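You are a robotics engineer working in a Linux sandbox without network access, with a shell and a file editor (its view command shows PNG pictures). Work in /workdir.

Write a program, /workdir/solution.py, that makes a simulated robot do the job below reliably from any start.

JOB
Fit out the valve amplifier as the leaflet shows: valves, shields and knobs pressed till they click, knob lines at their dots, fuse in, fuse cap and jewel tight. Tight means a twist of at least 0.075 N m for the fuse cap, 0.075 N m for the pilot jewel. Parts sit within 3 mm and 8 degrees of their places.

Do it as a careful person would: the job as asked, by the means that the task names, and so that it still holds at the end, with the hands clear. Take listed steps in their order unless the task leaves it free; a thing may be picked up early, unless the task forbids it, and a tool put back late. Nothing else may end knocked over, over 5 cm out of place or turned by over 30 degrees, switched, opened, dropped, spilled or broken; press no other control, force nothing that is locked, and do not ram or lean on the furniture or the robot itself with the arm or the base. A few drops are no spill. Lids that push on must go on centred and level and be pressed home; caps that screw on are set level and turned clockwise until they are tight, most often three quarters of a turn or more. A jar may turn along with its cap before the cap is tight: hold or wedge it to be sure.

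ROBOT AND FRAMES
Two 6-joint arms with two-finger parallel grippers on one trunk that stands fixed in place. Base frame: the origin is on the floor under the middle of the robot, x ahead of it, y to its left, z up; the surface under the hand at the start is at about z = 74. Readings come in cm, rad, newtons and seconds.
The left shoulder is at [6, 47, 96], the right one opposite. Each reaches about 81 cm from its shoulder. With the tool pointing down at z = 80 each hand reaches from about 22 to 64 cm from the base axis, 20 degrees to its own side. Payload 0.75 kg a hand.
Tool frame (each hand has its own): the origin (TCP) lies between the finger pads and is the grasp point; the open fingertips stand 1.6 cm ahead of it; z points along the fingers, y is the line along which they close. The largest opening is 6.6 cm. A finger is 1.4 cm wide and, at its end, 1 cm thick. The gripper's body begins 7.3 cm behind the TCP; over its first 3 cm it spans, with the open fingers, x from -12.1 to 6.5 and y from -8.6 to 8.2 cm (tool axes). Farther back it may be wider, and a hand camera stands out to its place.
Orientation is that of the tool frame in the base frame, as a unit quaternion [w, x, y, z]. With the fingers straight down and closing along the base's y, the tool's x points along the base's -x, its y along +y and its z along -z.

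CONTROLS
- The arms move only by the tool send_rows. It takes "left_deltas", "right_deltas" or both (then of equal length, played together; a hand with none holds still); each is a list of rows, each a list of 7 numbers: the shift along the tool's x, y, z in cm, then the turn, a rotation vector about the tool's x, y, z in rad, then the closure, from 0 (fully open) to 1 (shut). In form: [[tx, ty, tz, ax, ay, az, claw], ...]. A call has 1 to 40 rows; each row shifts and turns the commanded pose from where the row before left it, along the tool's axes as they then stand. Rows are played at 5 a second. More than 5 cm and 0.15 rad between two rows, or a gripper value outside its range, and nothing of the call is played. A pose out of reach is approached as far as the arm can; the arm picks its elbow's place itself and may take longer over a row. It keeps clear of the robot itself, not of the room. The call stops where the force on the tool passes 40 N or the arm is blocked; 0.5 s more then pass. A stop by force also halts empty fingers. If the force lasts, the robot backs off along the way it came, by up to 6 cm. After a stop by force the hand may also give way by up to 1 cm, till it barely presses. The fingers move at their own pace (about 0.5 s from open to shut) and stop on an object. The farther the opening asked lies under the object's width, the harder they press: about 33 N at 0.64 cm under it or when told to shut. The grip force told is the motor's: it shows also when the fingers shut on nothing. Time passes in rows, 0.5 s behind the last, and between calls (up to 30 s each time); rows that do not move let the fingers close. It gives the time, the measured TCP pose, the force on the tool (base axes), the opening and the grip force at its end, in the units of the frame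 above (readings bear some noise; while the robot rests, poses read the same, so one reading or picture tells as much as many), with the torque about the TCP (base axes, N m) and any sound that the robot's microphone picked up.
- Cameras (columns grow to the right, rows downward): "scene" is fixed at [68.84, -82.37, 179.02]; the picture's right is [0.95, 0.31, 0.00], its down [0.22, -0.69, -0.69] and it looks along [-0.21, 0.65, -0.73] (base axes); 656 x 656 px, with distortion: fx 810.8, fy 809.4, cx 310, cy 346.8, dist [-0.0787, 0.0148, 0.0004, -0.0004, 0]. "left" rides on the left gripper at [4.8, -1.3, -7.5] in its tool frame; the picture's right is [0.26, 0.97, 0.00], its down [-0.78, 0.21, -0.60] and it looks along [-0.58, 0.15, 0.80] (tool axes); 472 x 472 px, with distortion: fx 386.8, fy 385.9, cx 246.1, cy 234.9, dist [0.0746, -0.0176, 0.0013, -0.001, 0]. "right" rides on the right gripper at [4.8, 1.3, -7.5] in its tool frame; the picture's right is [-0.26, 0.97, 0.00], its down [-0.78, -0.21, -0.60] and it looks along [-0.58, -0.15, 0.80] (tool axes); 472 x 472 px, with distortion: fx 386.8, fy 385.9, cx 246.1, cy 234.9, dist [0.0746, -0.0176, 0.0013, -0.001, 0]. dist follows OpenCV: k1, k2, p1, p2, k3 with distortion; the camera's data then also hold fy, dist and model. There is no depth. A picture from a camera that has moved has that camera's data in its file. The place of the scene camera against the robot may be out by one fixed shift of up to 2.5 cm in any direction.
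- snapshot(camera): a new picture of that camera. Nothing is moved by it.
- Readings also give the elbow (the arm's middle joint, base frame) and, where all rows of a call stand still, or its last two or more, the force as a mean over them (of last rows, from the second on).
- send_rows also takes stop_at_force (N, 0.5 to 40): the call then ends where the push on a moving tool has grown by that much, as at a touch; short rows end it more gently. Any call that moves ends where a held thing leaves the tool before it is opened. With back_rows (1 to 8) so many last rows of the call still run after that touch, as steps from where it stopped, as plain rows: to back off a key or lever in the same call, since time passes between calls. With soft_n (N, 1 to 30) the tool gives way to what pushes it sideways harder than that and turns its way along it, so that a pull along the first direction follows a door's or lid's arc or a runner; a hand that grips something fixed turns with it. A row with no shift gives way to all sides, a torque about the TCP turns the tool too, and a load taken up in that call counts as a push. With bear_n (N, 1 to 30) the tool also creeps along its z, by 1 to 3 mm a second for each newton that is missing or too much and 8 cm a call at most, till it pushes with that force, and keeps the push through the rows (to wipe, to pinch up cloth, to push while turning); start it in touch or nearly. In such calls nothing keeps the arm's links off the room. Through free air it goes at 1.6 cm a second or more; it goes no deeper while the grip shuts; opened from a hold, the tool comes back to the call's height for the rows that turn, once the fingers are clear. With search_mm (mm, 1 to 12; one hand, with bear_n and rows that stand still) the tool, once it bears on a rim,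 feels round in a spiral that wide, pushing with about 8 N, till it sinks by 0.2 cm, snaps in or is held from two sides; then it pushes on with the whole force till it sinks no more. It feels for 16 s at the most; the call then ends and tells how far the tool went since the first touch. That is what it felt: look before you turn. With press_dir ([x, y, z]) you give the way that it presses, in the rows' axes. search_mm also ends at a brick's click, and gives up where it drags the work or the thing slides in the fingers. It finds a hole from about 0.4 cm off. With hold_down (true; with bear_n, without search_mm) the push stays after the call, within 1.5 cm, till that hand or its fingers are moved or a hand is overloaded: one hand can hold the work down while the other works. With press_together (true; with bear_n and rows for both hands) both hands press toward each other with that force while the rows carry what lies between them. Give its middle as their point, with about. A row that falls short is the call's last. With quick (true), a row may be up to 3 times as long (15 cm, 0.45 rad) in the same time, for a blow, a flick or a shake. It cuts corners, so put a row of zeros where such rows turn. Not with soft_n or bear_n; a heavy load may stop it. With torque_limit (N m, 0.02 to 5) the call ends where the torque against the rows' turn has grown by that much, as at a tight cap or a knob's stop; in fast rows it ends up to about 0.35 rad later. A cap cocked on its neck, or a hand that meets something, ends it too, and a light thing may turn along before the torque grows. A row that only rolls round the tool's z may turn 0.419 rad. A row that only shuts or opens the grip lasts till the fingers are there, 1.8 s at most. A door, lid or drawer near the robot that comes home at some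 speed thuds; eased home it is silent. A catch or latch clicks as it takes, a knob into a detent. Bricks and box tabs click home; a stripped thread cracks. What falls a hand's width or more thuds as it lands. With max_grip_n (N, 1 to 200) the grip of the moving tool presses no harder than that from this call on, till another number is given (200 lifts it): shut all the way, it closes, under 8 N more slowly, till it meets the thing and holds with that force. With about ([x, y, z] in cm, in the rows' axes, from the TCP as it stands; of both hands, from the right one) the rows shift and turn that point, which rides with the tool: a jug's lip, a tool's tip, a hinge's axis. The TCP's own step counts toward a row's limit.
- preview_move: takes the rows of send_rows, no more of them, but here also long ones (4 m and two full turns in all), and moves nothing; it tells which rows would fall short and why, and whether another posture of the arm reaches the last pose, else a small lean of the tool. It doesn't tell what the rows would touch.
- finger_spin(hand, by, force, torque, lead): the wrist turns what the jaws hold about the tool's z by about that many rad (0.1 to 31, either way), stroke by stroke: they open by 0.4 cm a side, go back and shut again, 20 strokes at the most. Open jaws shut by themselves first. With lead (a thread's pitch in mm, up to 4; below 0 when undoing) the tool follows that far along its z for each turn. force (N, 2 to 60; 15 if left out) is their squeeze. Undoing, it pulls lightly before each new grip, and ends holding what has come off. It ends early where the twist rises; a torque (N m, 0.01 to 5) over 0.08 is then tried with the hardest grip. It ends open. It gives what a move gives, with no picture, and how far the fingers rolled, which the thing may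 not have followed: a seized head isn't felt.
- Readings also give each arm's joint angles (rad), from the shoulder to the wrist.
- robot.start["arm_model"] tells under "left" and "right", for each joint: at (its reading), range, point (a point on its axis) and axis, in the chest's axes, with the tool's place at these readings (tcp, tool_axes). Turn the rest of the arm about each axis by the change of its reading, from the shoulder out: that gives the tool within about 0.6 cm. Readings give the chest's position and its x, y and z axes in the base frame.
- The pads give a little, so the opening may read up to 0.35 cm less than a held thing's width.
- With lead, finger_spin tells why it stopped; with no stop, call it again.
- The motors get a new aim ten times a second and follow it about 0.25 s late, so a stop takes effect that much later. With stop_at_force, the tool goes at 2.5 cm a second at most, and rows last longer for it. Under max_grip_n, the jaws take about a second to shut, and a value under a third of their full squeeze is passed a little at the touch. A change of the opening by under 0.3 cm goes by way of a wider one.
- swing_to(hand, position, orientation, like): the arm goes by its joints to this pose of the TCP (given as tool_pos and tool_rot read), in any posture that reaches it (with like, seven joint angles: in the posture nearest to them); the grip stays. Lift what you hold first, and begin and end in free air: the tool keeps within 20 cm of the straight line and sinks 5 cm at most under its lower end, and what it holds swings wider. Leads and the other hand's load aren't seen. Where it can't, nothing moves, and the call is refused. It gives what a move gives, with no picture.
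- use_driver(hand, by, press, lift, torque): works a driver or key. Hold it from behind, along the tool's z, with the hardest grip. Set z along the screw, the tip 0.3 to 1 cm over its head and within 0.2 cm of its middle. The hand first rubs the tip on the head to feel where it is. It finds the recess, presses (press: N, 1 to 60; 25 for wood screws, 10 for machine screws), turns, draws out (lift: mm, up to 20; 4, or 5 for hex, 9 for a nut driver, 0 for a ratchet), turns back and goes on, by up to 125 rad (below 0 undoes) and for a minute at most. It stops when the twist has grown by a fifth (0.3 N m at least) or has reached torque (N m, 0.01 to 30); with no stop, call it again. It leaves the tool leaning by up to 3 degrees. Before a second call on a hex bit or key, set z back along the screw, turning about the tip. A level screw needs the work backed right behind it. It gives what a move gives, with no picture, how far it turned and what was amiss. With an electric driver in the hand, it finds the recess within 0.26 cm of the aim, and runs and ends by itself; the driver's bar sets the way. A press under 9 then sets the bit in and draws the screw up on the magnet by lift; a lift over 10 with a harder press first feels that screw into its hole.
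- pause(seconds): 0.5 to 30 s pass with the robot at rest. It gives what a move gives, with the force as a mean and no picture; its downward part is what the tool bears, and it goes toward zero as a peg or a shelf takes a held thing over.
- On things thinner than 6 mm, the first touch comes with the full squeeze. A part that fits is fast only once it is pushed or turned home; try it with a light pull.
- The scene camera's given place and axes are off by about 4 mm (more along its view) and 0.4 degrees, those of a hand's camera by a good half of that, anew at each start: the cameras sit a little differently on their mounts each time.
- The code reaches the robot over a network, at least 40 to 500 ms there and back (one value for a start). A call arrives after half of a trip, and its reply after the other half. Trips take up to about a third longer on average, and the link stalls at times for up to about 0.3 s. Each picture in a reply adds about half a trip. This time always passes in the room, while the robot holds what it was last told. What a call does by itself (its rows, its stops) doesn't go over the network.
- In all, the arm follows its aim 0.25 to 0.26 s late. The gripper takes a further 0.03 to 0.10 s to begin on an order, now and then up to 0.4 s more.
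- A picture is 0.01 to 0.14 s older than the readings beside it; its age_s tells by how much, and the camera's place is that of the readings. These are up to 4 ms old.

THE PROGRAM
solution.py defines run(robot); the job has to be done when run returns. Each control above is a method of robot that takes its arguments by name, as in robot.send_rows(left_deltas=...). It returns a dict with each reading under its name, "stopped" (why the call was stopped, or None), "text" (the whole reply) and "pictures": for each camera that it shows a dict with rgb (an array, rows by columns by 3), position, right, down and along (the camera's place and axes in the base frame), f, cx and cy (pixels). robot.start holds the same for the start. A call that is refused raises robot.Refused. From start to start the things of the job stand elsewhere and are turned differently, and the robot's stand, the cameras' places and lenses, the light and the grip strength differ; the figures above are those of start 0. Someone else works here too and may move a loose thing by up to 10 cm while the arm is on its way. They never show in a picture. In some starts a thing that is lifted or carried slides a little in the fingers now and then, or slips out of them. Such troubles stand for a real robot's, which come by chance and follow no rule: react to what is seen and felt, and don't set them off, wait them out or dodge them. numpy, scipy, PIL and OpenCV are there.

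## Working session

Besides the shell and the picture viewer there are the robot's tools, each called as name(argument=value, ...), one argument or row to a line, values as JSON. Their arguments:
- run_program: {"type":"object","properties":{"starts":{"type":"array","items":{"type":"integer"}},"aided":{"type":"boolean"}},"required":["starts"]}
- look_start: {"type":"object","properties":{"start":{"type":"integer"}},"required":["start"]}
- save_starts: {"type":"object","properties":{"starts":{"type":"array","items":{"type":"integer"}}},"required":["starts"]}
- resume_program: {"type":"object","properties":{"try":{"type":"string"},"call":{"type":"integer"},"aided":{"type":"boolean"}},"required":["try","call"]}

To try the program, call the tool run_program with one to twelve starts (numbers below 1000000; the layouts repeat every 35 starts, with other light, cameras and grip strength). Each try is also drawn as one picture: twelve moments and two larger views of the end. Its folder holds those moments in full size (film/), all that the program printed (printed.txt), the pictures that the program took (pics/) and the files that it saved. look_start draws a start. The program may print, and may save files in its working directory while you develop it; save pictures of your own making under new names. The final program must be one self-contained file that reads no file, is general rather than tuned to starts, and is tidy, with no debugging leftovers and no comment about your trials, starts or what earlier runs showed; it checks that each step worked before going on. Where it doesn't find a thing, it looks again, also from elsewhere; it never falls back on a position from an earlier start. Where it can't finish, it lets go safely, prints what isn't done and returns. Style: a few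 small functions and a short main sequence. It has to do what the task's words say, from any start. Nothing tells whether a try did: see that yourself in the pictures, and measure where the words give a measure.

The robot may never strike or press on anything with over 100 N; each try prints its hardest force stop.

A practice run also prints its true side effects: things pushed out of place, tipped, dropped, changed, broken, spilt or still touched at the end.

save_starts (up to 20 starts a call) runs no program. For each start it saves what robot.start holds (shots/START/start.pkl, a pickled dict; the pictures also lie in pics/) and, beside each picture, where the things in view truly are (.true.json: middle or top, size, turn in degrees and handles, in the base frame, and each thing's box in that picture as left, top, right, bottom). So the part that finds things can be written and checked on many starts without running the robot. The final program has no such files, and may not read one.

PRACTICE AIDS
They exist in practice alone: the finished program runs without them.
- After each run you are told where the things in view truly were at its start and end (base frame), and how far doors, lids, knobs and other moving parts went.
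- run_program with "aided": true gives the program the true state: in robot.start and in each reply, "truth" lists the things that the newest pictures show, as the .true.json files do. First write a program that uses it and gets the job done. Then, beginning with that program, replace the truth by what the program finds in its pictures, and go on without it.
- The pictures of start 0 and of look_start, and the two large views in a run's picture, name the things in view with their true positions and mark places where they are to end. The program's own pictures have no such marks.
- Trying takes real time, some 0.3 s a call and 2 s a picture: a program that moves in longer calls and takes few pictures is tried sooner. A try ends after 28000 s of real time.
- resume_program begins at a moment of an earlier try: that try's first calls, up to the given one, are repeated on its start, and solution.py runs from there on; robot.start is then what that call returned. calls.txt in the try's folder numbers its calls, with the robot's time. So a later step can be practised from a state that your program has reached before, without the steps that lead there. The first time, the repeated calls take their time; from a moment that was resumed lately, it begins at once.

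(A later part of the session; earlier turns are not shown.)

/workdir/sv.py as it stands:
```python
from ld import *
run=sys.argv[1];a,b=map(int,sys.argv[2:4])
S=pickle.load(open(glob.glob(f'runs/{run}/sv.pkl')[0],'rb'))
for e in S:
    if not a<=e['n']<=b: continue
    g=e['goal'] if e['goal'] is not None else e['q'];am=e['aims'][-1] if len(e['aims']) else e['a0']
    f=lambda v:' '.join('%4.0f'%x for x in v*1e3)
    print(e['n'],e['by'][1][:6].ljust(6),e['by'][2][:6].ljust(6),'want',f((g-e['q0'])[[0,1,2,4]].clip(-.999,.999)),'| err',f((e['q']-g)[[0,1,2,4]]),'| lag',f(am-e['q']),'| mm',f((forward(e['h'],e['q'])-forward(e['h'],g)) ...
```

```bash
cd /workdir && cat src/k_seat.py src/m_main.py
```

```text
# ---------------------------------------------------------------- fitting the parts

PUSHES = {'rectifier': (9, 21), 'power': (9, 21), 'preamp': (12, 21), 'shield': (3, 15), 'knob': (6, 15)}  # N
COVERED = {'shield': 5.6, 'cap': 2.15}  # how high above its seat a part passes the top of the one that it covers
SPOTS = grid(*[np.arange(-14, 15) * 0.035] * 2, [0])  # where a seat may be, about where it is thought to be
THREAD, TIGHT = 17, 0.17  # full strokes that a thread is long; a torque, in N m, that is beyond the joints' friction


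def entry_pose(world, arm, seat):
    """How the held part goes on: a knob with its line toward its dot, a screw ready for its first stroke."""
    grasp = best_grasp(world, arm, arm.part, world.seat(seat), arm.hold, True, off_line(ANGLES) * (seat.kind == 'knob'))
    return world.seat(seat) @ grasp @ arm.hold @ turn('z', STROKE / 2 * (seat.kind in SCREWED))


def stroke(arm, axis, tool, start, end, force=0.0):
    """Turn a tool pose about an upright axis from one angle to another; False if the hand was stopped."""
    angles = np.linspace(start, end, 2 + int(abs(end - start) / 0.1))[1:]
    return arm.follow(arm.joints(axis @ turn('z', angles) @ inv(axis) @ tool) + arm.push(force), 1.5, not force)


def thread_caught(arm, axis):
    """Give a cap its first stroke and try it with a light pull."""
    start = arm.pose
    stroke(arm, axis, start, 0.0, -STROKE, 3.0)
    aim, height = arm.aim, arm.pose[2, 3]
    arm.send([arm.joints(shift(z=0.4) @ arm.pose) + arm.lag(arm.q, -1.0 * (np.arange(6) == 1)) - arm.push(3.0)], 2)
    caught = arm.pose[2, 3] - height < 0.25 and arm.holding
    LOG('pull %.2f' % (arm.pose[2, 3] - height))  #DBG
    if caught:
        return arm.send([aim]) or True
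    stroke(arm, axis, shift(z=0.4) @ start, -STROKE, 0.0)
    return False


def gone_in(world, arm, seat, depth):
    """Whether the held part, which has sunk so far under the rim, is in its seat."""
    if seat.kind in SCREWED:
        return depth > 0.2 and thread_caught(arm, world.seat(seat))
    return depth > 1.2 if seat.kind == 'fuse' else arm.clicked


def first_odds(arm, spread):
    """How likely the seat is at each spot; a hold is least sure along the camera's line of sight."""
    ray = unit((arm.pose @ (arm.hold - arm.rig.eye(arm.hand)))[:3, 3])
    return np.exp(-((SPOTS ** 2).sum(1) - 0.6 * (SPOTS @ ray) ** 2) / spread ** 2)


def peck(world, arm, seat, tool, odds):
    """Set the part on its seat's rim, each time at the likeliest spot left, till it goes in or meets something else."""
    rim, clicks = seat.rim - seat.foot, arm.clicks
    drift, height, landings = np.zeros(3), rim, []
    for k in range(18):
        spot = SPOTS[(np.exp(-(norm(SPOTS - SPOTS[:, None], axis=-1) / 0.09) ** 2) @ odds).argmax()] - drift
        aim, top = shift(*spot) @ tool, max(rim, height) if k else COVERED.get(seat.kind, rim)
        if k:
            arm.line(shift(z=top + 0.5 - height) @ arm.pose, 0.6)
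        arm.reach(shift(z=top + 0.3) @ aim, 0.06, 0.6)
        if top > rim + 2:
            arm.reach(shift(z=rim + 0.3) @ aim, 0.06, 0.6)
        x, y, height = lower(arm, aim, rim, *PUSHES.get(seat.kind, (3, 3)))
        LOG('peck', k, '%.0f,%.0f,%.0f' % (10 * (spot[0] + x), 10 * (spot[1] + y), 10 * height), arm.heard)  #DBG
        if gone_in(world, arm, seat, max([rim] + [h for h in landings if h < rim + 0.6]) - height):
            return True
        if not arm.holding or arm.clicks < clicks or np.hypot(x, y) > 0.6 or not (
                -0.45 < height - rim < (1.6 if seat.kind == 'cap' else 0.6)):
            break
        odds *= 1 - 0.85 * np.exp(-(norm(SPOTS - spot - [x, y, 0], axis=1) / 0.08) ** 2)
        drift, landings = 0.7 * drift + 0.3 * np.clip([x, y, 0], -0.2, 0.2), landings + [height]
    arm.line(shift(z=COVERED.get(seat.kind, rim) + 1.0 - height) @ arm.pose, 0.6)
    return False


def insert(world, arm, seat):
    """Bring the held part over its seat and push it in, with a new look at its hold whenever it won't go."""
    part, clicks, arm.heard = arm.part, arm.clicks, ''
    for spread in (0.18, 0.26, 0.34):
        tool = hover(world, arm, lambda: entry_pose(world, arm, seat), COVERED.get(seat.kind, seat.rim - seat.foot) + 1.3)
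        if peck(world, arm, seat, tool, first_odds(arm, spread)):
            part.pose, part.seat, world.failures = world.seat(seat), seat, []
            return let_go(arm)
        if arm.clicks < clicks:
            break
        arm.views = []
    raise Trouble(f'the {part.kind} did not go in')


def take_hold(world, part):
    """Bring the open hand that suits best about a seated part; gives that arm, the part's pose and the tool's."""
    holds = all_holds(part.kind)
    holds = holds[holds[:, 2, 2] < -0.35]
    costs = np.array([grasp_costs(world, arm, part, part.pose, holds, True, True) for arm in world.arms.values()])
    rolls = np.array([arm.joints(part.pose @ YAWS @ inv(holds)[:, None])[..., 5] for arm in world.arms.values()])
    costs = costs + maximum_filter1d(costs + 50 * (abs(rolls) > ROLL), 3, mode='wrap').clip(max=50)
    if costs.min() == np.inf:
        raise Trouble(f'the hand finds no room at the seated {part.kind}')
    hand, hold, yaw = np.unravel_index(costs.argmin(), costs.shape)
    arm, tool = list(world.arms.values())[hand], part.pose @ YAWS[yaw] @ inv(holds[hold])
    travel(world, arm, tool @ shift(z=-BACK), open_width(part, True))
    view = arm.look()
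    drift = arm.pose @ arm.rig.eye(arm.hand) @ inv(view.pose)
    LOG('take', arm.hand, '%d y%d' % (np.arccos(-tool[2, 2]) / DEG, yaw * 15), view.labels, (arm.miss(drift @ arm.pose) * 10).round())  #DBG
    close_in(arm, drift @ tool)
    arm.part, arm.hold, arm.heard = part, holds[hold], 'snap'
    return arm, drift @ part.pose, drift @ tool


def seize(arm, squeeze=200):
    """Shut the fingers on a seated part."""
    arm.grip(max_grip_n=squeeze)
    if not arm.holding:
        raise Trouble(f'the fingers missed the {arm.part.kind}')


def twist(arm, axis, tool, angle, squeeze=200):
    """Grip a seated part and turn it by one stroke; gives the torque that it held against that."""
    arm.refresh()
    now = inv(axis) @ arm.pose @ inv(tool) @ axis
    stroke(arm, axis, tool, np.arctan2(now[1, 0], now[0, 0]), -angle / 2)
    off = arm.settle(axis @ turn('z', -angle / 2) @ inv(axis) @ tool)
    seize(arm, squeeze)
    before=arm.pose  #DBG
    if not (stroke(arm, axis, tool, -angle / 2, angle / 2, 3.0) and arm.holding):
        raise Trouble(f'the fingers came off the {arm.part.kind}')
    torque = arm.reply[arm.hand + '_wrist_torque'][2]
    p1,o1,m1=arm.pose,arm.opening,arm.miss(axis @ turn('z', angle / 2) @ inv(axis) @ tool)  #DBG
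    if arm.part.kind == 'knob' and not arm.clicked:
        press_again(arm, axis @ turn('z', angle / 2) @ inv(axis) @ tool)
    arm.grip(open_width(arm.part))
    W.tw.append('%d:%d%s/%.0f/%.0f' % (norm(gap(before, p1)[3:]) / DEG, 100*(torque - arm.reply[arm.hand + '_wrist_torque'][2]), '' if o1>1.5 else 'X', off*10, -m1[2]*10))  #DBG
    return torque - arm.reply[arm.hand + '_wrist_torque'][2]


def press_again(arm, tool):
    """Seat a knob that has popped off its catch."""
    for lift in (0.0, 0.3, 0.5):
        arm.reach(shift(z=lift) @ tool)
        lower(arm, tool, 1.0, 15, 15)
        LOG('again', lift, arm.heard)  #DBG
        if arm.clicked:
            return
    arm.line(shift(z=LIFT) @ tool, 0.6)
    arm.part.seat = arm.part.pose = None
    raise Trouble('the knob came off')


def is_tight(torques):
    """Whether a cap has had the strokes that its thread takes and more, and now holds against the fingers."""
    return len(torques) >= THREAD + 5 and np.mean(torques[-5:]) > min(np.median(torques[:THREAD - 2]) + 0.06, TIGHT)


def tighten(world, part):
    """Screw a cap down in long strokes, then in short ones till it is tight."""
    arm, axis, tool = take_hold(world, part)
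    for _ in range(max(THREAD - len(part.torques), 0) + 16):
        part.torques.append(twist(arm, axis, tool, -STROKE if len(part.torques) < THREAD else -STROKE / 2))
        if is_tight(part.torques):
            LOG('twists', *W.tw); W.tw = []  #DBG
            return let_go(arm)
    raise Trouble(f'the {part.kind} does not come tight')


def check_seated(world, part):
    """Make sure that a part which gives no click is in its seat; else it counts as lost."""
    views = []
    for count in range(4):
        views += filter(None, [look_at(world, part.middle + UP, 17, views)])
        if count % 2 and views:
            score = max(fit(part.shape, shift(z=z) @ part.pose, views[-2:], part.pose, [0.06, 0.06, 0.08, 0, 0, 0],
                            world.solids(part))[1] for z in (0.0, -0.25 if part.kind == 'fuse' else 0.25))
            LOG('seen %.2f' % score, [v.labels for v in views])  #DBG
            if score > (0.27 if part.kind == 'fuse' else 0.2):
                return
    lose(world, part, part.middle)
    raise Trouble(f'the {part.kind} is not in its seat')


def line_error(world, part):
    """How far the line of a seated knob points past its dot; a knob that isn't there counts as lost."""
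    views = []
    for _ in range(3):
        views += filter(None, [look_at(world, part.middle, 18, views)])
        for view in views[-1:]:
            part.pose = world.seat(part.seat)
            pose, score = fit(part.shape, part.pose, [view], part.pose, [0.1, 0.1, 0.05, 0, 0, 0])
            line, clear = knob_line(view, pose)
            LOG('dot %.0f %.2f %.2f' % (line / DEG, clear, score), view.labels, true_yaw(part))  #DBG
            if clear > 0.25:
                return line
    lose(world, part, part.middle)
    raise Trouble('the knob is not on its shaft')


def point_at_dot(world, part):
    """Turn a knob till its line is at its dot, making up for what the light grip slips."""
    line, gain = line_error(world, part), 1.0
    for _ in range(6):
        if abs(line) < 5 * DEG:
            return
        arm, axis, tool = take_hold(world, part)
        count = 1 + int(abs(line * gain) / (35 * DEG))
        for _ in range(count):
            twist(arm, axis, tool, -line * gain / count, 12)
        LOG('twists', *W.tw, arm.heard); W.tw = []  #DBG
        let_go(arm)
        before, line = line, line_error(world, part)
        gain = np.clip(gain / max(1 - line / before, 0.5), 0.8, 2.2)
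    if abs(line) > 6.5 * DEG:
        raise Trouble('the knob does not point at its dot')


def unlatched(world):
    """How many of the parts that should click have been heard to pop out and not to snap in again."""
    return (sum(part.seat is not None and part.kind in PUSHES for part in world.parts)
            - sum(arm.clicks for arm in world.arms.values()))


def press_home(world, point):
    """Press the seated parts nearest to a point, one by one, till the one that had popped out snaps in."""
    tops = {(part.seat.x, part.seat.y): part for seat in SEATS for part in [world.seated(seat)] if part and part.kind in PUSHES}
    for part in sorted(tops.values(), key=lambda part: norm((part.middle - point)[:2]))[:3]:
        if unlatched(world) > 0:
            arm, _, tool = take_hold(world, part)
            arm.heard, part.done = '', part.kind != 'knob'
            seize(arm)
            lower(arm, tool, 9.0, *PUSHES[part.kind])
            LOG('home', part.kind, arm.heard)  #DBG
            let_go(arm)


# ---------------------------------------------------------------- the job

def explore(world):
    """Calibrate both hands on the chassis, then find the rack, the leaflet and the loose parts."""
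    views = find_chassis(world)[-1:] + calibrate(world, 'right', 5) + calibrate(world, 'left', 4)
    for x, y in ((-26, 14), (-30, 0), (-20, 20), (-26, -8)):
        views += filter(None, [look_at(world, (world.rig.chassis() @ shift(x, y, -4))[:3, 3], 30)])
    find_furniture(world, views)
    spots = bench(world, 0.33)
    find_parts(world, survey(world, spots, 29, views), spots)
    LOG('found',dict(missing(world)),[(p.kind[:3],round(float(p.score),2)) for p in world.parts[-4:]]);save_state(world,'s')  #DBG


def check_chassis(world):
    """Find the chassis anew, since work on it may have shifted it."""
    rig, before = world.rig, world.rig.chassis()
    rig.spread[24:, 24:] += np.diag([0.6, 0.6, 0.04]) ** 2
    view = look_at(world, (before @ shift(-2, -4))[:3, 3], 25, (), ['right'], True)
    if not (view and view.labels):
        find_chassis(world)
    LOG('chassis', (gap(before, rig.chassis()) * [10, 10, 10, 57, 57, 57])[[0, 1, 5]].round(1))  #DBG
    for part in world.parts:
        if part.seat:
            part.pose = world.seat(part.seat)


def search(world):
    """Look for missing parts, first about the place where one was last seen and then everywhere."""
    spots, views = bench(world, 0.33, True), []
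    if world.lost_at is not None:
        near = spots[norm((spots - world.lost_at)[:, :2], axis=1) < 13]
        views = survey(world, near, 24)
        if views:
            find_parts(world, views, near, 0.28)
    if missing(world):
        find_parts(world, survey(world, spots, 22, views), spots)
    world.lost_at = None
    if missing(world):
        world.ghosts = []
    LOG('searched', dict(missing(world)), [(p.kind, round(p.score, 2), miss(world, p)) for p in world.parts[-2:]])  #DBG


def choose_part(world, seat):
    """The loose part that is easiest to get into a seat, with whatever stood in its way moved aside."""
    if not world.loose(seat.kind):
        raise Trouble(f'no loose {seat.kind} was found')
    part = min(world.loose(seat.kind), key=lambda part: pick_costs(world, part).min())
    for _ in range(3):
        other = blocker(world, part)
        move = other and plan_aside(world, other, part.middle)
        LOG('aside', other.kind, bool(move)) if other else 0  #DBG
        if not move:
            break
        if locate(world, move[0], other) < 1.0:
            pick(world, move[0], other, move[1])
            set_down(world, move[0], [move[2]])
    return part


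def fetch(world, seat):
    """Get a part of the right kind into a seat, by way of other places and the other hand if need be."""
    part = choose_part(world, seat)
    part.tries += 1
    if part.tries > 3:
        doubt(world, part)
    for _ in range(7):
        cost, arm, hold, stop = plan(world, part, seat)
        if locate(world, arm or world.arms['right'], part) > 0.8:
            continue
        if cost == np.inf:
            break
        upright_knob = stop is None and part.kind == 'knob' and part.pose[2, 2] > 0.5
        pick(world, arm, part, *knob_hold(world, arm, part, seat) if upright_knob else [hold])
        if stop is None:
            return insert(world, arm, seat)
        set_down(world, arm, [stop])
    raise Trouble(f'no way was found to take the {part.kind} to its seat')


def open_seats(world):
    return [seat for seat in SEATS if not (world.seated(seat) and world.seated(seat).done)]


def work_on(world, seat):
    """Fill a seat, see to it that no part has popped out by that, and turn the part if it needs turning."""
    if not world.seated(seat):
        if missing(world) and (world.lost_at is not None or not world.loose(seat.kind)):
            search(world)
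        press_home(world, world.seat(seat)[:3, 3])
        fetch(world, seat)
    part = world.seated(seat)
    if seat.kind == 'fuse' or (seat.kind in SCREWED and world.failures):
        check_seated(world, part)
    if seat.kind in SCREWED:
        tighten(world, part)
        check_chassis(world)
    if seat.kind == 'knob':
        point_at_dot(world, part)
    part.done = True
    press_home(world, part.middle)
    LOG('unlatched', unlatched(world)) if unlatched(world) else 0  #DBG
    world.arms['right'].clicks += unlatched(world)


def fit_out(world, mishaps):
    """Fill the open seats in the leaflet's order, starting afresh on one after a mishap."""
    for seat in SEATS:
        while seat in open_seats(world) and mishaps[seat] < (8 if world.seated(seat) else 14):
            try:
                if world.leaflet is None:
                    explore(world)
                elif world.failures:
                    empty_hands(world)
                    check_chassis(world)
                LOG('=====', SEATS.index(seat), seat.kind) if not world.failures else 0  #DBG
                work_on(world, seat)
                world.failures = []
                save_state(world, 's%d' % SEATS.index(seat))  #DBG
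            except Trouble as trouble:
                LOG('twists', *W.tw) if W.tw else 0; W.tw = []; LOG('TROUBLE', trouble)  #DBG
                if W.n > 2300: raise  #DBG
                mishaps[seat] += 1
                world.failures += [arm.pose for arm in world.arms.values()]
                print(f'{trouble}; trying again')
        if not world.seated(seat):
            raise Trouble(f'the {seat.kind} could not be fitted')


def withdraw(world):
    """Put down whatever is still held and take both hands clear."""
    with suppress(Trouble):
        empty_hands(world)
    for arm in world.arms.values():
        with suppress(Trouble):
            go(world, arm, home_pose(arm.hand))


def run(robot):
    world, mishaps = World(robot), Counter()
    W.world = world  #DBG
    try:
        fit_out(world, mishaps)
        for part in world.parts:  # work on one knob may have turned its neighbour
            part.done &= part.kind != 'knob'
        fit_out(world, mishaps)
    except (Trouble, robot.Refused) as trouble:
        print(f'giving up: {trouble}')
    with suppress(robot.Refused):
        withdraw(world)
    for seat in open_seats(world):
        print(f'not done: the {seat.kind} at x {seat.x:.1f}, y {seat.y:.1f} on the chassis')
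```

```bash
cd /workdir && cat src/j_hand.py src/c_arm.py
```

```text
# ---------------------------------------------------------------- picking up and setting down

def lose(world, part, where):
    world.parts.remove(part)
    world.lost_at = where


def doubt(world, part):
    """Drop a loose part that isn't as it was thought to be; the big valves are then all told apart anew."""
    world.ghosts.append(part)
    for other in world.loose('power') * (part.kind == 'rectifier'):
        world.parts.remove(other)
    lose(world, part, part.middle)
    raise Trouble(f'the {part.kind} is not where it was thought to be')


def right_kind(world, part, views):
    """False for a supposed rectifier that looks much more like a power valve."""
    if part.kind != 'rectifier':
        return True
    fits = as_either_valve(world, part, views)
    LOG('kind %.2f' % (fits['rectifier'][0] - fits['power'][0]))  #DBG
    return fits['rectifier'][0] > fits['power'][0] - (0.16 if len(views) > 2 else 0.05)


def locate(world, arm, part):
    """Look closely at a loose part from several sides and bring its pose up to date; tells how far it was off."""
    before, views = part.pose, []
    for enough, tilt in ((0.27, 27 * DEG), (0.2, 45 * DEG)):
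        for _ in range(2):
            view = look_at(world, part.middle, 19, views, [arm.hand], tilt=tilt) or look_at(world, part.middle, 19, views)
            views += filter(None, [view])
        part.pose = before if len(views) > 2 else part.pose
        if views:
            follow_rack(world, views, part.middle)
            score, off = recapture(world, part, views, 2.0), apart(part.shape, part.pose, before)
            LOG('locate %.2f %.1f' % (score, off), miss(world, part))  #DBG
            if score > enough - 0.04 * (off < 0.4 and not world.failures) and right_kind(world, part, views):
                return off
    part.pose = before
    doubt(world, part)


def sight(world, arm, part, tool):
    """Hover before a grasp and trim the part's pose by the hand's own picture; False if that doesn't show it there."""
    travel(world, arm, tool @ shift(z=-BACK), open_width(part))
    views, solids = [arm.look().moved(arm.pose @ arm.rig.eye(arm.hand))], world.solids(part)
    spread = [0.15, 0.15, 0.1, 0, 0, 0.05 * part.lying / part.shape.height ** 0.5]
    pose, score = fit(part.shape, part.pose, views, shift(*part.middle), spread, solids)
    shifts = grid(*[np.arange(-25, 26) * 0.1] * 2, [0])
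    scores = scan(part.shape, [pose], shifts, views, solids)[0]
    lead = scores.max() - scores[norm(shifts, axis=1) < 0.35].max()
    LOG('sight %.2f lead %.2f' % (score, lead), ((pose - part.pose)[:3, 3] * 10).round(), miss(world, part, pose))  #DBG
    if score > 0.15 and lead < 0.08:
        part.pose = pose
    return part.pose is pose


def gripped(tool, pose):
    """The pose, in the tool frame, that a part takes as the fingers shut on it."""
    hold = inv(tool) @ pose
    foot, axis = hold[:3, 3], hold[:3, 2]
    touch = foot + axis * (axis @ (PAD[:3, 3] - foot))
    swing = step(np.r_[0, 0, 0, np.cross(axis, unit(axis * [1, 0, 1]))])
    return shift(*touch * [1, 0, 1]) @ swing @ shift(*-touch) @ hold


def close_in(arm, tool):
    """Bring the open fingers about a part."""
    if arm.reach(tool) > 0.4:
        arm.line(tool @ shift(z=-BACK))
        raise Trouble('the hand did not get to its place')


def pick(world, arm, part, hold, liking=0.0):
    grasp = best_grasp(world, arm, part, part.pose, hold, liking=liking)
    if not sight(world, arm, part, part.pose @ grasp):
        if locate(world, arm, part) > 0.6:
            raise Trouble(f'the {part.kind} has moved')
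        grasp = best_grasp(world, arm, part, part.pose, hold, liking=liking)
        sight(world, arm, part, part.pose @ grasp)
    close_in(arm, part.pose @ grasp)
    start = arm.pose
    arm.grip(max_grip_n=200)
    LOG('grip', arm.opening, 'skew %d'%(np.arcsin((inv(start)@part.pose)[1,2])/DEG), (gap(part.pose @ grasp, start)[:3] * 10).round(), (gap(start, arm.pose)[:3] * 10).round())  #DBG
    arm.part, arm.hold, arm.views = part, gripped(arm.pose, part.pose), []
    if not arm.holding:
        let_go(arm)
        raise Trouble(f'the fingers missed the {part.kind}')
    part.pose = None
    if not arm.line(shift(z=LIFT) @ arm.pose, 0.6):
        raise Trouble(f'the {part.kind} did not come up')
    arm.look()


def let_go(arm):
    """Open the fingers and draw them back from their part."""
    arm.grip(open_width(arm.part, arm.part.seat))
    arm.part = None
    arm.line(arm.pose @ shift(z=-BACK))


def slip(poses, hold):
    """How unlikely it is that a part has slipped and swung in the fingers from one hold to others."""
    x, y, z = np.moveaxis((inv(poses) @ PAD - inv(hold) @ PAD)[..., :3, 3], -1, 0)
    swing = norm((poses - hold)[..., :3, 2], axis=-1)
    return 0.018 * np.log1p((x * x + y * y) / 0.2 ** 2 + (z / 0.35) ** 2 + (swing / 0.08) ** 2)


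def measure_hold(arm):
    """Correct the hold by the last pictures, in which the part stays while all else moves; tells by how much."""
    if not arm.holding:
        raise Trouble(f'the {arm.part.kind} slipped out of the fingers')
    shape, before = arm.part.shape, arm.hold
    views = [view.moved(arm.rig.eye(arm.hand)) for view in arm.views + arm.views[-1:]]
    swung = PAD @ turn('y', np.arange(-1.0, 1.01, min(0.1, 0.3 / shape.height))) @ inv(PAD) @ before
    shifts = grid(np.arange(-16, 17) * 0.1, [0], np.arange(-16, 17) * 0.1)
    poses = shift(*shifts.T) @ swung[:, None]
    x, y, z = np.moveaxis((inv(poses) @ PAD)[..., :3, 3], -1, 0)
    scores = scan(shape, swung, shifts, views) - slip(poses, before)
    scores[(np.hypot(x, y) > 1.2) | (z < -0.5) | (z > shape.height + 0.7)] = -9
    found = [fit(shape, pose, views, PAD, [0.12, 0.1, 0.12, 0, 0.025, 0]) for pose in (before, *best_few(shape, poses, scores, 3))]
    arm.hold, score = max(found, key=lambda f: f[1] - 1.5 * slip(f[0], before) + 0.04 * (f is found[0]))
    LOG('hold %.2f/%.2f' % (score, found[0][1]), (gap(PAD, arm.hold@inv(before)@PAD) * [10, 10, 10, 57, 57, 57])[[0,2,4]].round(), miss(W.world, arm.part, arm.views[-1].pose @ inv(views[0].pose) @ arm.hold, True), 'L%d'%arm.views[-1].labels)  #DBG
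    if arm.part.kind == 'knob':
        line, clear = max((knob_line(view, arm.hold) for view in views), key=lambda found: found[1])
        LOG('line %d %.2f' % (line / DEG, clear))  #DBG
        arm.hold = arm.hold @ turn('z', line * (clear > 0.2))
    return max(apart(shape, arm.hold, before), 3 * norm(gap(before, arm.hold)[3:]))


def hover(world, arm, choose, height):
    """Carry the part above the pose that choose finds for its hold; gives the tool pose that takes it there."""
    for _ in range(4):
        pose = choose()
        top = way_out(world, arm, shift(z=height) @ pose @ inv(arm.hold), arm.opening)[-1]
        travel(world, arm, top)
        arm.look()
        if measure_hold(arm) < 0.6:
            go(world, arm, shift(z=height) @ pose @ inv(arm.hold))
            view = arm.look()
            if measure_hold(arm) < 0.6:
                return arm.pose @ arm.rig.eye(arm.hand) @ inv(view.pose) @ pose @ inv(arm.hold)
    raise Trouble(f'the {arm.part.kind} does not stay still in the fingers')


def lower(arm, tool, rim, gentle, firm):
    """Feel the way down to a pose, pushing gently at a rim that high above it and firmly once past that.

    Gives how far the foot of the held part ends from its place."""
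    for _ in range(3):
        way = arm.miss(shift(z=rim) @ tool)
        if way[2] < -0.12:
            arm.nudge(np.maximum(way, -0.25))
    start, miss, force = arm.pose, -arm.miss(tool), 0.0
    lead, top = arm.lag(arm.q, np.arange(6) == 1), miss[2]
    for _ in range(30):
        height = miss[2]
        q = arm.joints(shift(z=height - top - 0.25) @ start)
        moved = arm.send([q + lead + arm.push(np.maximum(force - 3 * Arm.SUPPLE, 0))])
        miss = -arm.miss(tool)
        LOG('  f', force, (miss * 10).round(1), 'F', np.round(arm.reply[arm.hand + '_contact_force']), arm.heard)  #DBG
        force += 3.0 * (height - miss[2] < 0.1)
        if not moved or arm.clicked or force > np.interp(rim - miss[2], [0.05, 0.3], [gentle, firm]) or (
                norm(miss[:2]) > 0.7 or miss[2] < -0.5):
            break
    arm.send([arm.q + lead])
    return miss


def set_down(world, arm, poses):
    """Put the held part down at the best of these poses, leaning if the hand has no room otherwise."""
    part, leans, chosen = arm.part, np.arange(-30, 31, 7.5) * DEG, []

    def choose():
        holds = PAD @ turn('y', leans) @ inv(PAD) @ arm.hold
        costs = np.array([grasp_costs(world, arm, part, pose, holds) for pose in poses])
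        costs += (3 if part.kind in SQUAT else 40) * abs(leans)[:, None]
        if costs.min() == np.inf:
            raise Trouble(f'the hand finds no room to put down the {part.kind}')
        spot, lean, yaw = np.unravel_index(costs.argmin(), costs.shape)
        chosen.append(poses[spot] @ YAWS[yaw])
        leaning = chosen[-1] @ inv(holds[lean]) @ arm.hold
        level, lowest = (place(T @ inv(arm.hold), load_points(arm))[:, 2].min() for T in (chosen[-1], leaning))
        LOG('down', place(inv(world.rack), chosen[-1][None, :3, 3])[0].round(), 'lean %d' % (leans[lean] / DEG))  #DBG
        return shift(z=level - lowest) @ leaning

    tool = hover(world, arm, choose, LIFT)
    arm.reach(shift(z=0.5) @ tool, 0.2)
    arm.heard = ''
    lower(arm, tool, 0.0, 3, 3)
    part.pose = shift(*(arm.pose @ arm.hold - chosen[-1])[:2, 3]) @ chosen[-1]
    let_go(arm)


def empty_hands(world):
    """Set down what a hand still holds, and note what has fallen out of one."""
    for arm in world.arms.values():
        arm.send([], 2)
        if arm.holding and not arm.part.seat:
            set_down(world, arm, relay_poses(world, arm.part))
        elif arm.part is not None:
            if not arm.part.seat:
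                lose(world, arm.part, arm.pose[:3, 3])
            let_go(arm)


# ---------------------------------------------------------------- arms

class Arm:
    """One arm, steered by its joints, with the lag that friction and weight cause in each of them made up for."""
    SAG, SAG_BY_REACH = np.array([[0, -27, -3, -1, -2, 0], [0, -24, 10, 0, 0, 0]]) / 1000
    SLACK, SLACK_BY_REACH = np.array([[2.3, 20, 7.5, 2.5, 4, 2], [0, 7, 0, 0, 0, 0]]) / 1000
    DOUBT = np.array([1.5, 6, 4, 2, 2.5, 2]) / 1000
    STIFFNESS = np.array([43, 265, 227, 10, 37, 10.4])  # N m a rad
    SHARES = np.array([0.02, 0.1, 0.003, 1, 1, 0.3])
    SUPPLE = STIFFNESS < 100

    def __init__(self, robot, rig, hand):
        self.robot, self.rig, self.hand = robot, rig, hand
        self.claw, self.sag, self.part, self.hold, self.views = 0.0, self.SAG, None, None, []
        self.heard, self.clicks = '', 0
        self.note(robot.start)
        self.take_charge()

    def note(self, reply):
        self.reply, self.q = reply, inverse(self.hand, read_pose(reply, self.hand))
        self.opening, sound = reply[self.hand + '_opening'], str(reply.get('heard', ''))
        self.heard += sound
        self.clicks += sound.count('snap') - sound.count('pop')

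    @property
    def pose(self):
        return self.rig.tool(self.hand, self.q)

    @property
    def holding(self):
        return self.part is not None and self.part.shape.thickness - 0.33 < self.opening < 2 * self.part.shape.radius + 0.3

    @property
    def clicked(self):
        """Whether a part was heard to snap in, and not to pop out again since."""
        return self.heard.rfind('snap') > self.heard.rfind('pop')

    def joints(self, pose):
        return inverse(self.hand, pose) - self.rig.offsets(self.hand)[:6]

    def miss(self, pose):
        """The way from the tip, which is the foot of a held part or else between the pads, to its place at a pose."""
        return ((pose - self.pose) @ self.tip)[:3, 3]

    @property
    def tip(self):
        return PAD if self.part is None or self.part.seat else self.hold

    def levers(self, point):
        """How a point that rides with the tool moves with each joint."""
        places = (forward(self.hand, self.q + np.r_[np.zeros((1, 6)), np.eye(6) * 1e-5]) @ point)[:, :3, 3]
        return (places[1:] - places[0]).T / 1e-5

    def lag(self, q, way):
        """How far the aim must lead each joint while that rises (way 1), rests (0) or falls (-1)."""
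        reach = np.sin(q[1] + ELBOW_SET) - 0.7
        return self.sag + self.SAG_BY_REACH * reach + way * (self.SLACK + self.SLACK_BY_REACH * reach)

    def take_charge(self):
        """Order the arm to where it is, so that its aim is known again after the robot has changed it."""
        self.aim, self.adrift, self.played = np.clip(self.q + self.lag(self.q, 0), JOINT_MIN, JOINT_MAX), True, 0
        pose = forward(self.hand, self.aim)
        with suppress(self.robot.Refused):
            self.note(self.robot.swing_to(
                hand=self.hand, position=pose[:3, 3].tolist(), like=np.insert(self.aim, 2, 0).tolist(),
                orientation=np.roll(Rotation.from_matrix(pose[:3, :3]).as_quat(), 1).tolist()))
            self.adrift = bool(self.reply['stopped'])
        LOG('charge REFUSED') if self.adrift else 0  #DBG

    def refresh(self):
        """Take charge anew before fine work, since the robot's aim strays over many rows."""
        if self.played > 90:
            self.take_charge()

    def send(self, aims, rest=1, **options):
        """Play joint aims, one a row where they lie close enough; False if the robot stopped short."""
        aims = [self.aim, *(np.clip(aim, JOINT_MIN, JOINT_MAX) for aim in aims)]
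        poses = forward(self.hand, np.array(aims[:1] + [q for a, b in zip(aims, aims[1:]) for q in self.rows(a, b, 4.2)]))
        rows = [[*map(float, gap(a, b)), self.claw] for a, b in zip(poses, poses[1:])]
        rows, stopped = rows + [[0.0] * 6 + [self.claw]] * rest, False
        self.played += len(rows)
        while rows and not stopped:
            self.note(self.robot.send_rows(**{self.hand + '_deltas': rows[:40]}, **options))
            rows, stopped = rows[40:], bool(self.reply['stopped'])
            self.adrift |= stopped or 'out of reach' in self.reply['text']
        self.aim = aims[-1]
        if self.adrift:
            self.take_charge()
        return not stopped and abs(aims[-1] - self.q).max() < 0.3

    def rows(self, start, goal, pace):
        poses = forward(self.hand, np.linspace(start, goal, 5))
        size = np.array([gap(a, b) for a, b in zip(poses, poses[1:])]) * 4
        count = 1 + int(max(norm(size[:, :3], axis=1).max() / pace, norm(size[:, 3:], axis=1).max() / 0.13))
        return list(np.linspace(start, goal, count + 1)[1:])

    def follow(self, path, pace=3.0, free=True, rest=1):
        """Go through joint postures at pace cm a row, taking up the slack of a joint before it reverses."""
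        aims, at, aim, run = [self.aim], self.q, self.aim, np.zeros(6)
        for q in path:
            way = np.sign(q - at) * (abs(q - at) > 6e-4)
            lag = np.where(way, self.lag(q, way), aim - at)
            if abs(at + lag - aim).max() > 0.012:
                aims.append(aim + 0.85 * (at + lag - aim))
            aims += self.rows(aims[-1], q + lag, pace)
            at, aim, run = q, q + lag, np.where(run * way > 0, run, 0) + q - at
        easing = [aims[-2] + (aim - aims[-2]) * share for share in (0.55, 0.82, 0.95)] if rest else []
        done = self.send(aims[1:-1] + easing + [aim], rest)
        if done and free and rest and np.allclose(self.aim, aim):
            surprise = np.clip(aim - self.q - self.lag(self.q, way), -2 * self.DOUBT, 2 * self.DOUBT)
            self.sag = np.clip(self.sag + 0.5 * surprise * (abs(run * way) > 3 * self.DOUBT),
                               self.SAG - 3.5 * self.DOUBT, self.SAG + 3.5 * self.DOUBT)
        return done

    def line(self, pose, pace=1.2):
        """Move the tool straight to a pose."""
        start, way = self.pose, gap(self.pose, pose)
        count = 1 + int(norm(way[:3]) / 1.5 + norm(way[3:]) / 0.15)
        return self.follow([self.joints(start @ step(way * (i + 1) / count)) for i in range(count)], pace)

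    def nudge(self, way):
        """Shift the tip a little, sideways by the wrist, which has the least slack; False if that was stopped."""
        levers, lead = self.levers(self.tip), self.aim - self.q
        shares = self.SHARES * [1, not 0 < way[2] < 0.15, 1, 1, 1, 1]
        want = shares * (np.linalg.solve(levers * shares @ levers.T + np.diag([5, 5, 5 + 999 * (not shares[1])]), way) @ levers)
        sense = np.sign(want) * (abs(want) > 0.0004)
        edge = self.lag(self.q, sense)
        lead = sense * np.maximum(sense * lead, sense * edge - self.DOUBT / 2) + (sense == 0) * (0.7 * lead + 0.3 * edge)
        lead = np.clip(lead, self.lag(self.q, -1) - 2.5 * self.DOUBT, self.lag(self.q, 1) + 2.5 * self.DOUBT)
        return self.send([self.q + lead + want * share for share in (0.4, 0.7, 0.85)])

    def settle(self, pose, tolerance=0.1, tries=4):
        """Creep up on a pose close by; tells how far off the tip remains."""
        for _ in range(tries):
            way = self.miss(pose)
            if norm(way * [1, 1, 0.5]) < tolerance:
                break
            if not (self.line(pose) if norm(way) > 0.6 else self.nudge(way)):
                return np.inf
        return norm(self.miss(pose))

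    def reach(self, pose, tolerance=0.1, pace=1.2):
        """Go straight toward a pose and creep the last bit; tells how far off the pads remain."""
        self.refresh()
        way = gap(pose, self.pose)
        far = max(norm(way[:3]), 10 * norm(way[3:]))
        if far > 0.8 and not self.line(pose @ step(way * 0.2 / far), pace):
            return np.inf
        return self.settle(pose, tolerance)

    def grip(self, width=0.0, **options):
        self.claw = float(np.clip(1 - width / 6.6, 0, 1))
        self.send([], 2, **options)

    def push(self, force):
        """What to add to a joint aim so that the fingertips push down with a force."""
        return -self.levers(PAD)[2] / 100 * force / self.STIFFNESS

    def look(self, wide=False):
        picture = self.robot.snapshot(camera=self.hand)['pictures'][self.hand]
        view = self.rig.view(self.hand, picture, self.opening)
        self.rig.learn(view, wide)
        note_picture(self, picture, view)  #DBG
        self.views = self.views[-2:] + [view]
        return view
```

```bash
cd /workdir && for r in runs/05[01]_* runs/049_*; do echo -n "$(basename $r): "; awk '/=====/{k=$NF} /pull/{printf "%s:%s ", substr(k,1,1), $NF}' $r/log.txt; echo; done; python sv.py 051_start61 864 876 | cut -c1-220
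```

```text
050_start35: c:-0.02 j:-0.01 
050_start37: c:0.04 j:0.03 
050_start38: c:0.03 j:0.04 
050_start41: c:0.05 j:0.05 
050_start43: c:-0.01 j:-0.00 
050_start44: c:-0.00 j:-0.00 
050_start45: c:0.02 j:0.01 
050_start47: c:0.08 j:0.05 
050_start48: c:0.01 j:0.02 
050_start50: c:-0.02 j:0.01 
050_start52: c:0.03 j:0.71 j:0.02 
050_start53: 
051_start39: c:0.02 j:0.02 
051_start54: c:-0.01 j:0.02 
051_start56: c:0.01 j:0.02 
051_start57: c:-0.00 j:-0.02 
051_start58: c:0.00 j:0.00 
051_start60: c:0.05 j:0.06 
051_start61: c:0.00 j:0.34 
051_start62: c:0.02 j:0.03 
051_start65: c:-0.00 j:-0.00 
051_start66: c:0.00 j:0.01 
051_start67: c:-0.02 j:0.86 j:-0.01 
051_start69: c:-0.02 j:-0.03 
049_start5: 
864 peck   insert want    0    3    3   -6 | err    1   -2    3   -3 | lag   -1   -4  -14    5    5    3 | mm   -0    0    0 F [5 4 4]
865 peck   insert want   -1    4   -0   -2 | err    0   -1   -5    4 | lag   -1   -5   -7    4   -2    3 | mm    0    1    2 F [3 2 5]
866 peck   insert want   -0    2    5   -5 | err   -2   -4   11  -16 | lag    1    5  -18   -2   18    9 | mm    1    0   -0 F [16 11 12]
867 peck   insert want    2    8   -8   10 | err   -2   -8    8  -10 | lag    1    9  -15   -2   12    8 | mm    1    0    3 F [-12  -9   8]
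868 peck   insert want    2    8   -8   10 | err   -2   -1   -6    4 | lag   -0  -13    3    4  -11   -1 | mm    1    1    3 F [-11  -8   7]
869 stroke thread want   88   15  -12   21 | err    2   -6   -3   -5 | lag   -0    0  -16    2   11    2 | mm    1    3    5 F [ 8  7 10]
870 gone_i peck   want   -1    0  -13   20 | err    0    0    0    0 | lag    1  -61   -7   -8  -13    2 | mm    0    0    0 F [-18 -16 -16]
871 stroke thread want  -89  -14   24  -27 | err    1   -3    7   -5 | lag   -3   -3  -26    9   11   -6 | mm   -0   -0   -1 F [-18 -12   0]
872 line   peck   want    0  -15  -20   35 | err   -1   17    4   -6 | lag   -3  -65  -26    3   14    4 | mm   -1   -2  -11 F [ -2  -2 -17]
874 go     travel want    0  -36 -130  165 | err   -2    5   77  -85 | lag   -0  -53  -99   -3   96   14 | mm    1   -1  -26 F [10  8  2]
875 fit_ou run    want    5  -19    7    1 | err    0    0    0    0 | lag   -5   -2  -10    2    3   -4 | mm    0    0    0 F [0 0 0]
876 fit_ou run    want    0   -0    0    0 | err    0    0    0    0 | lag   -2  -25   -9    3    1    0 | mm    0    0    0 F [-7 -5 -2]
```

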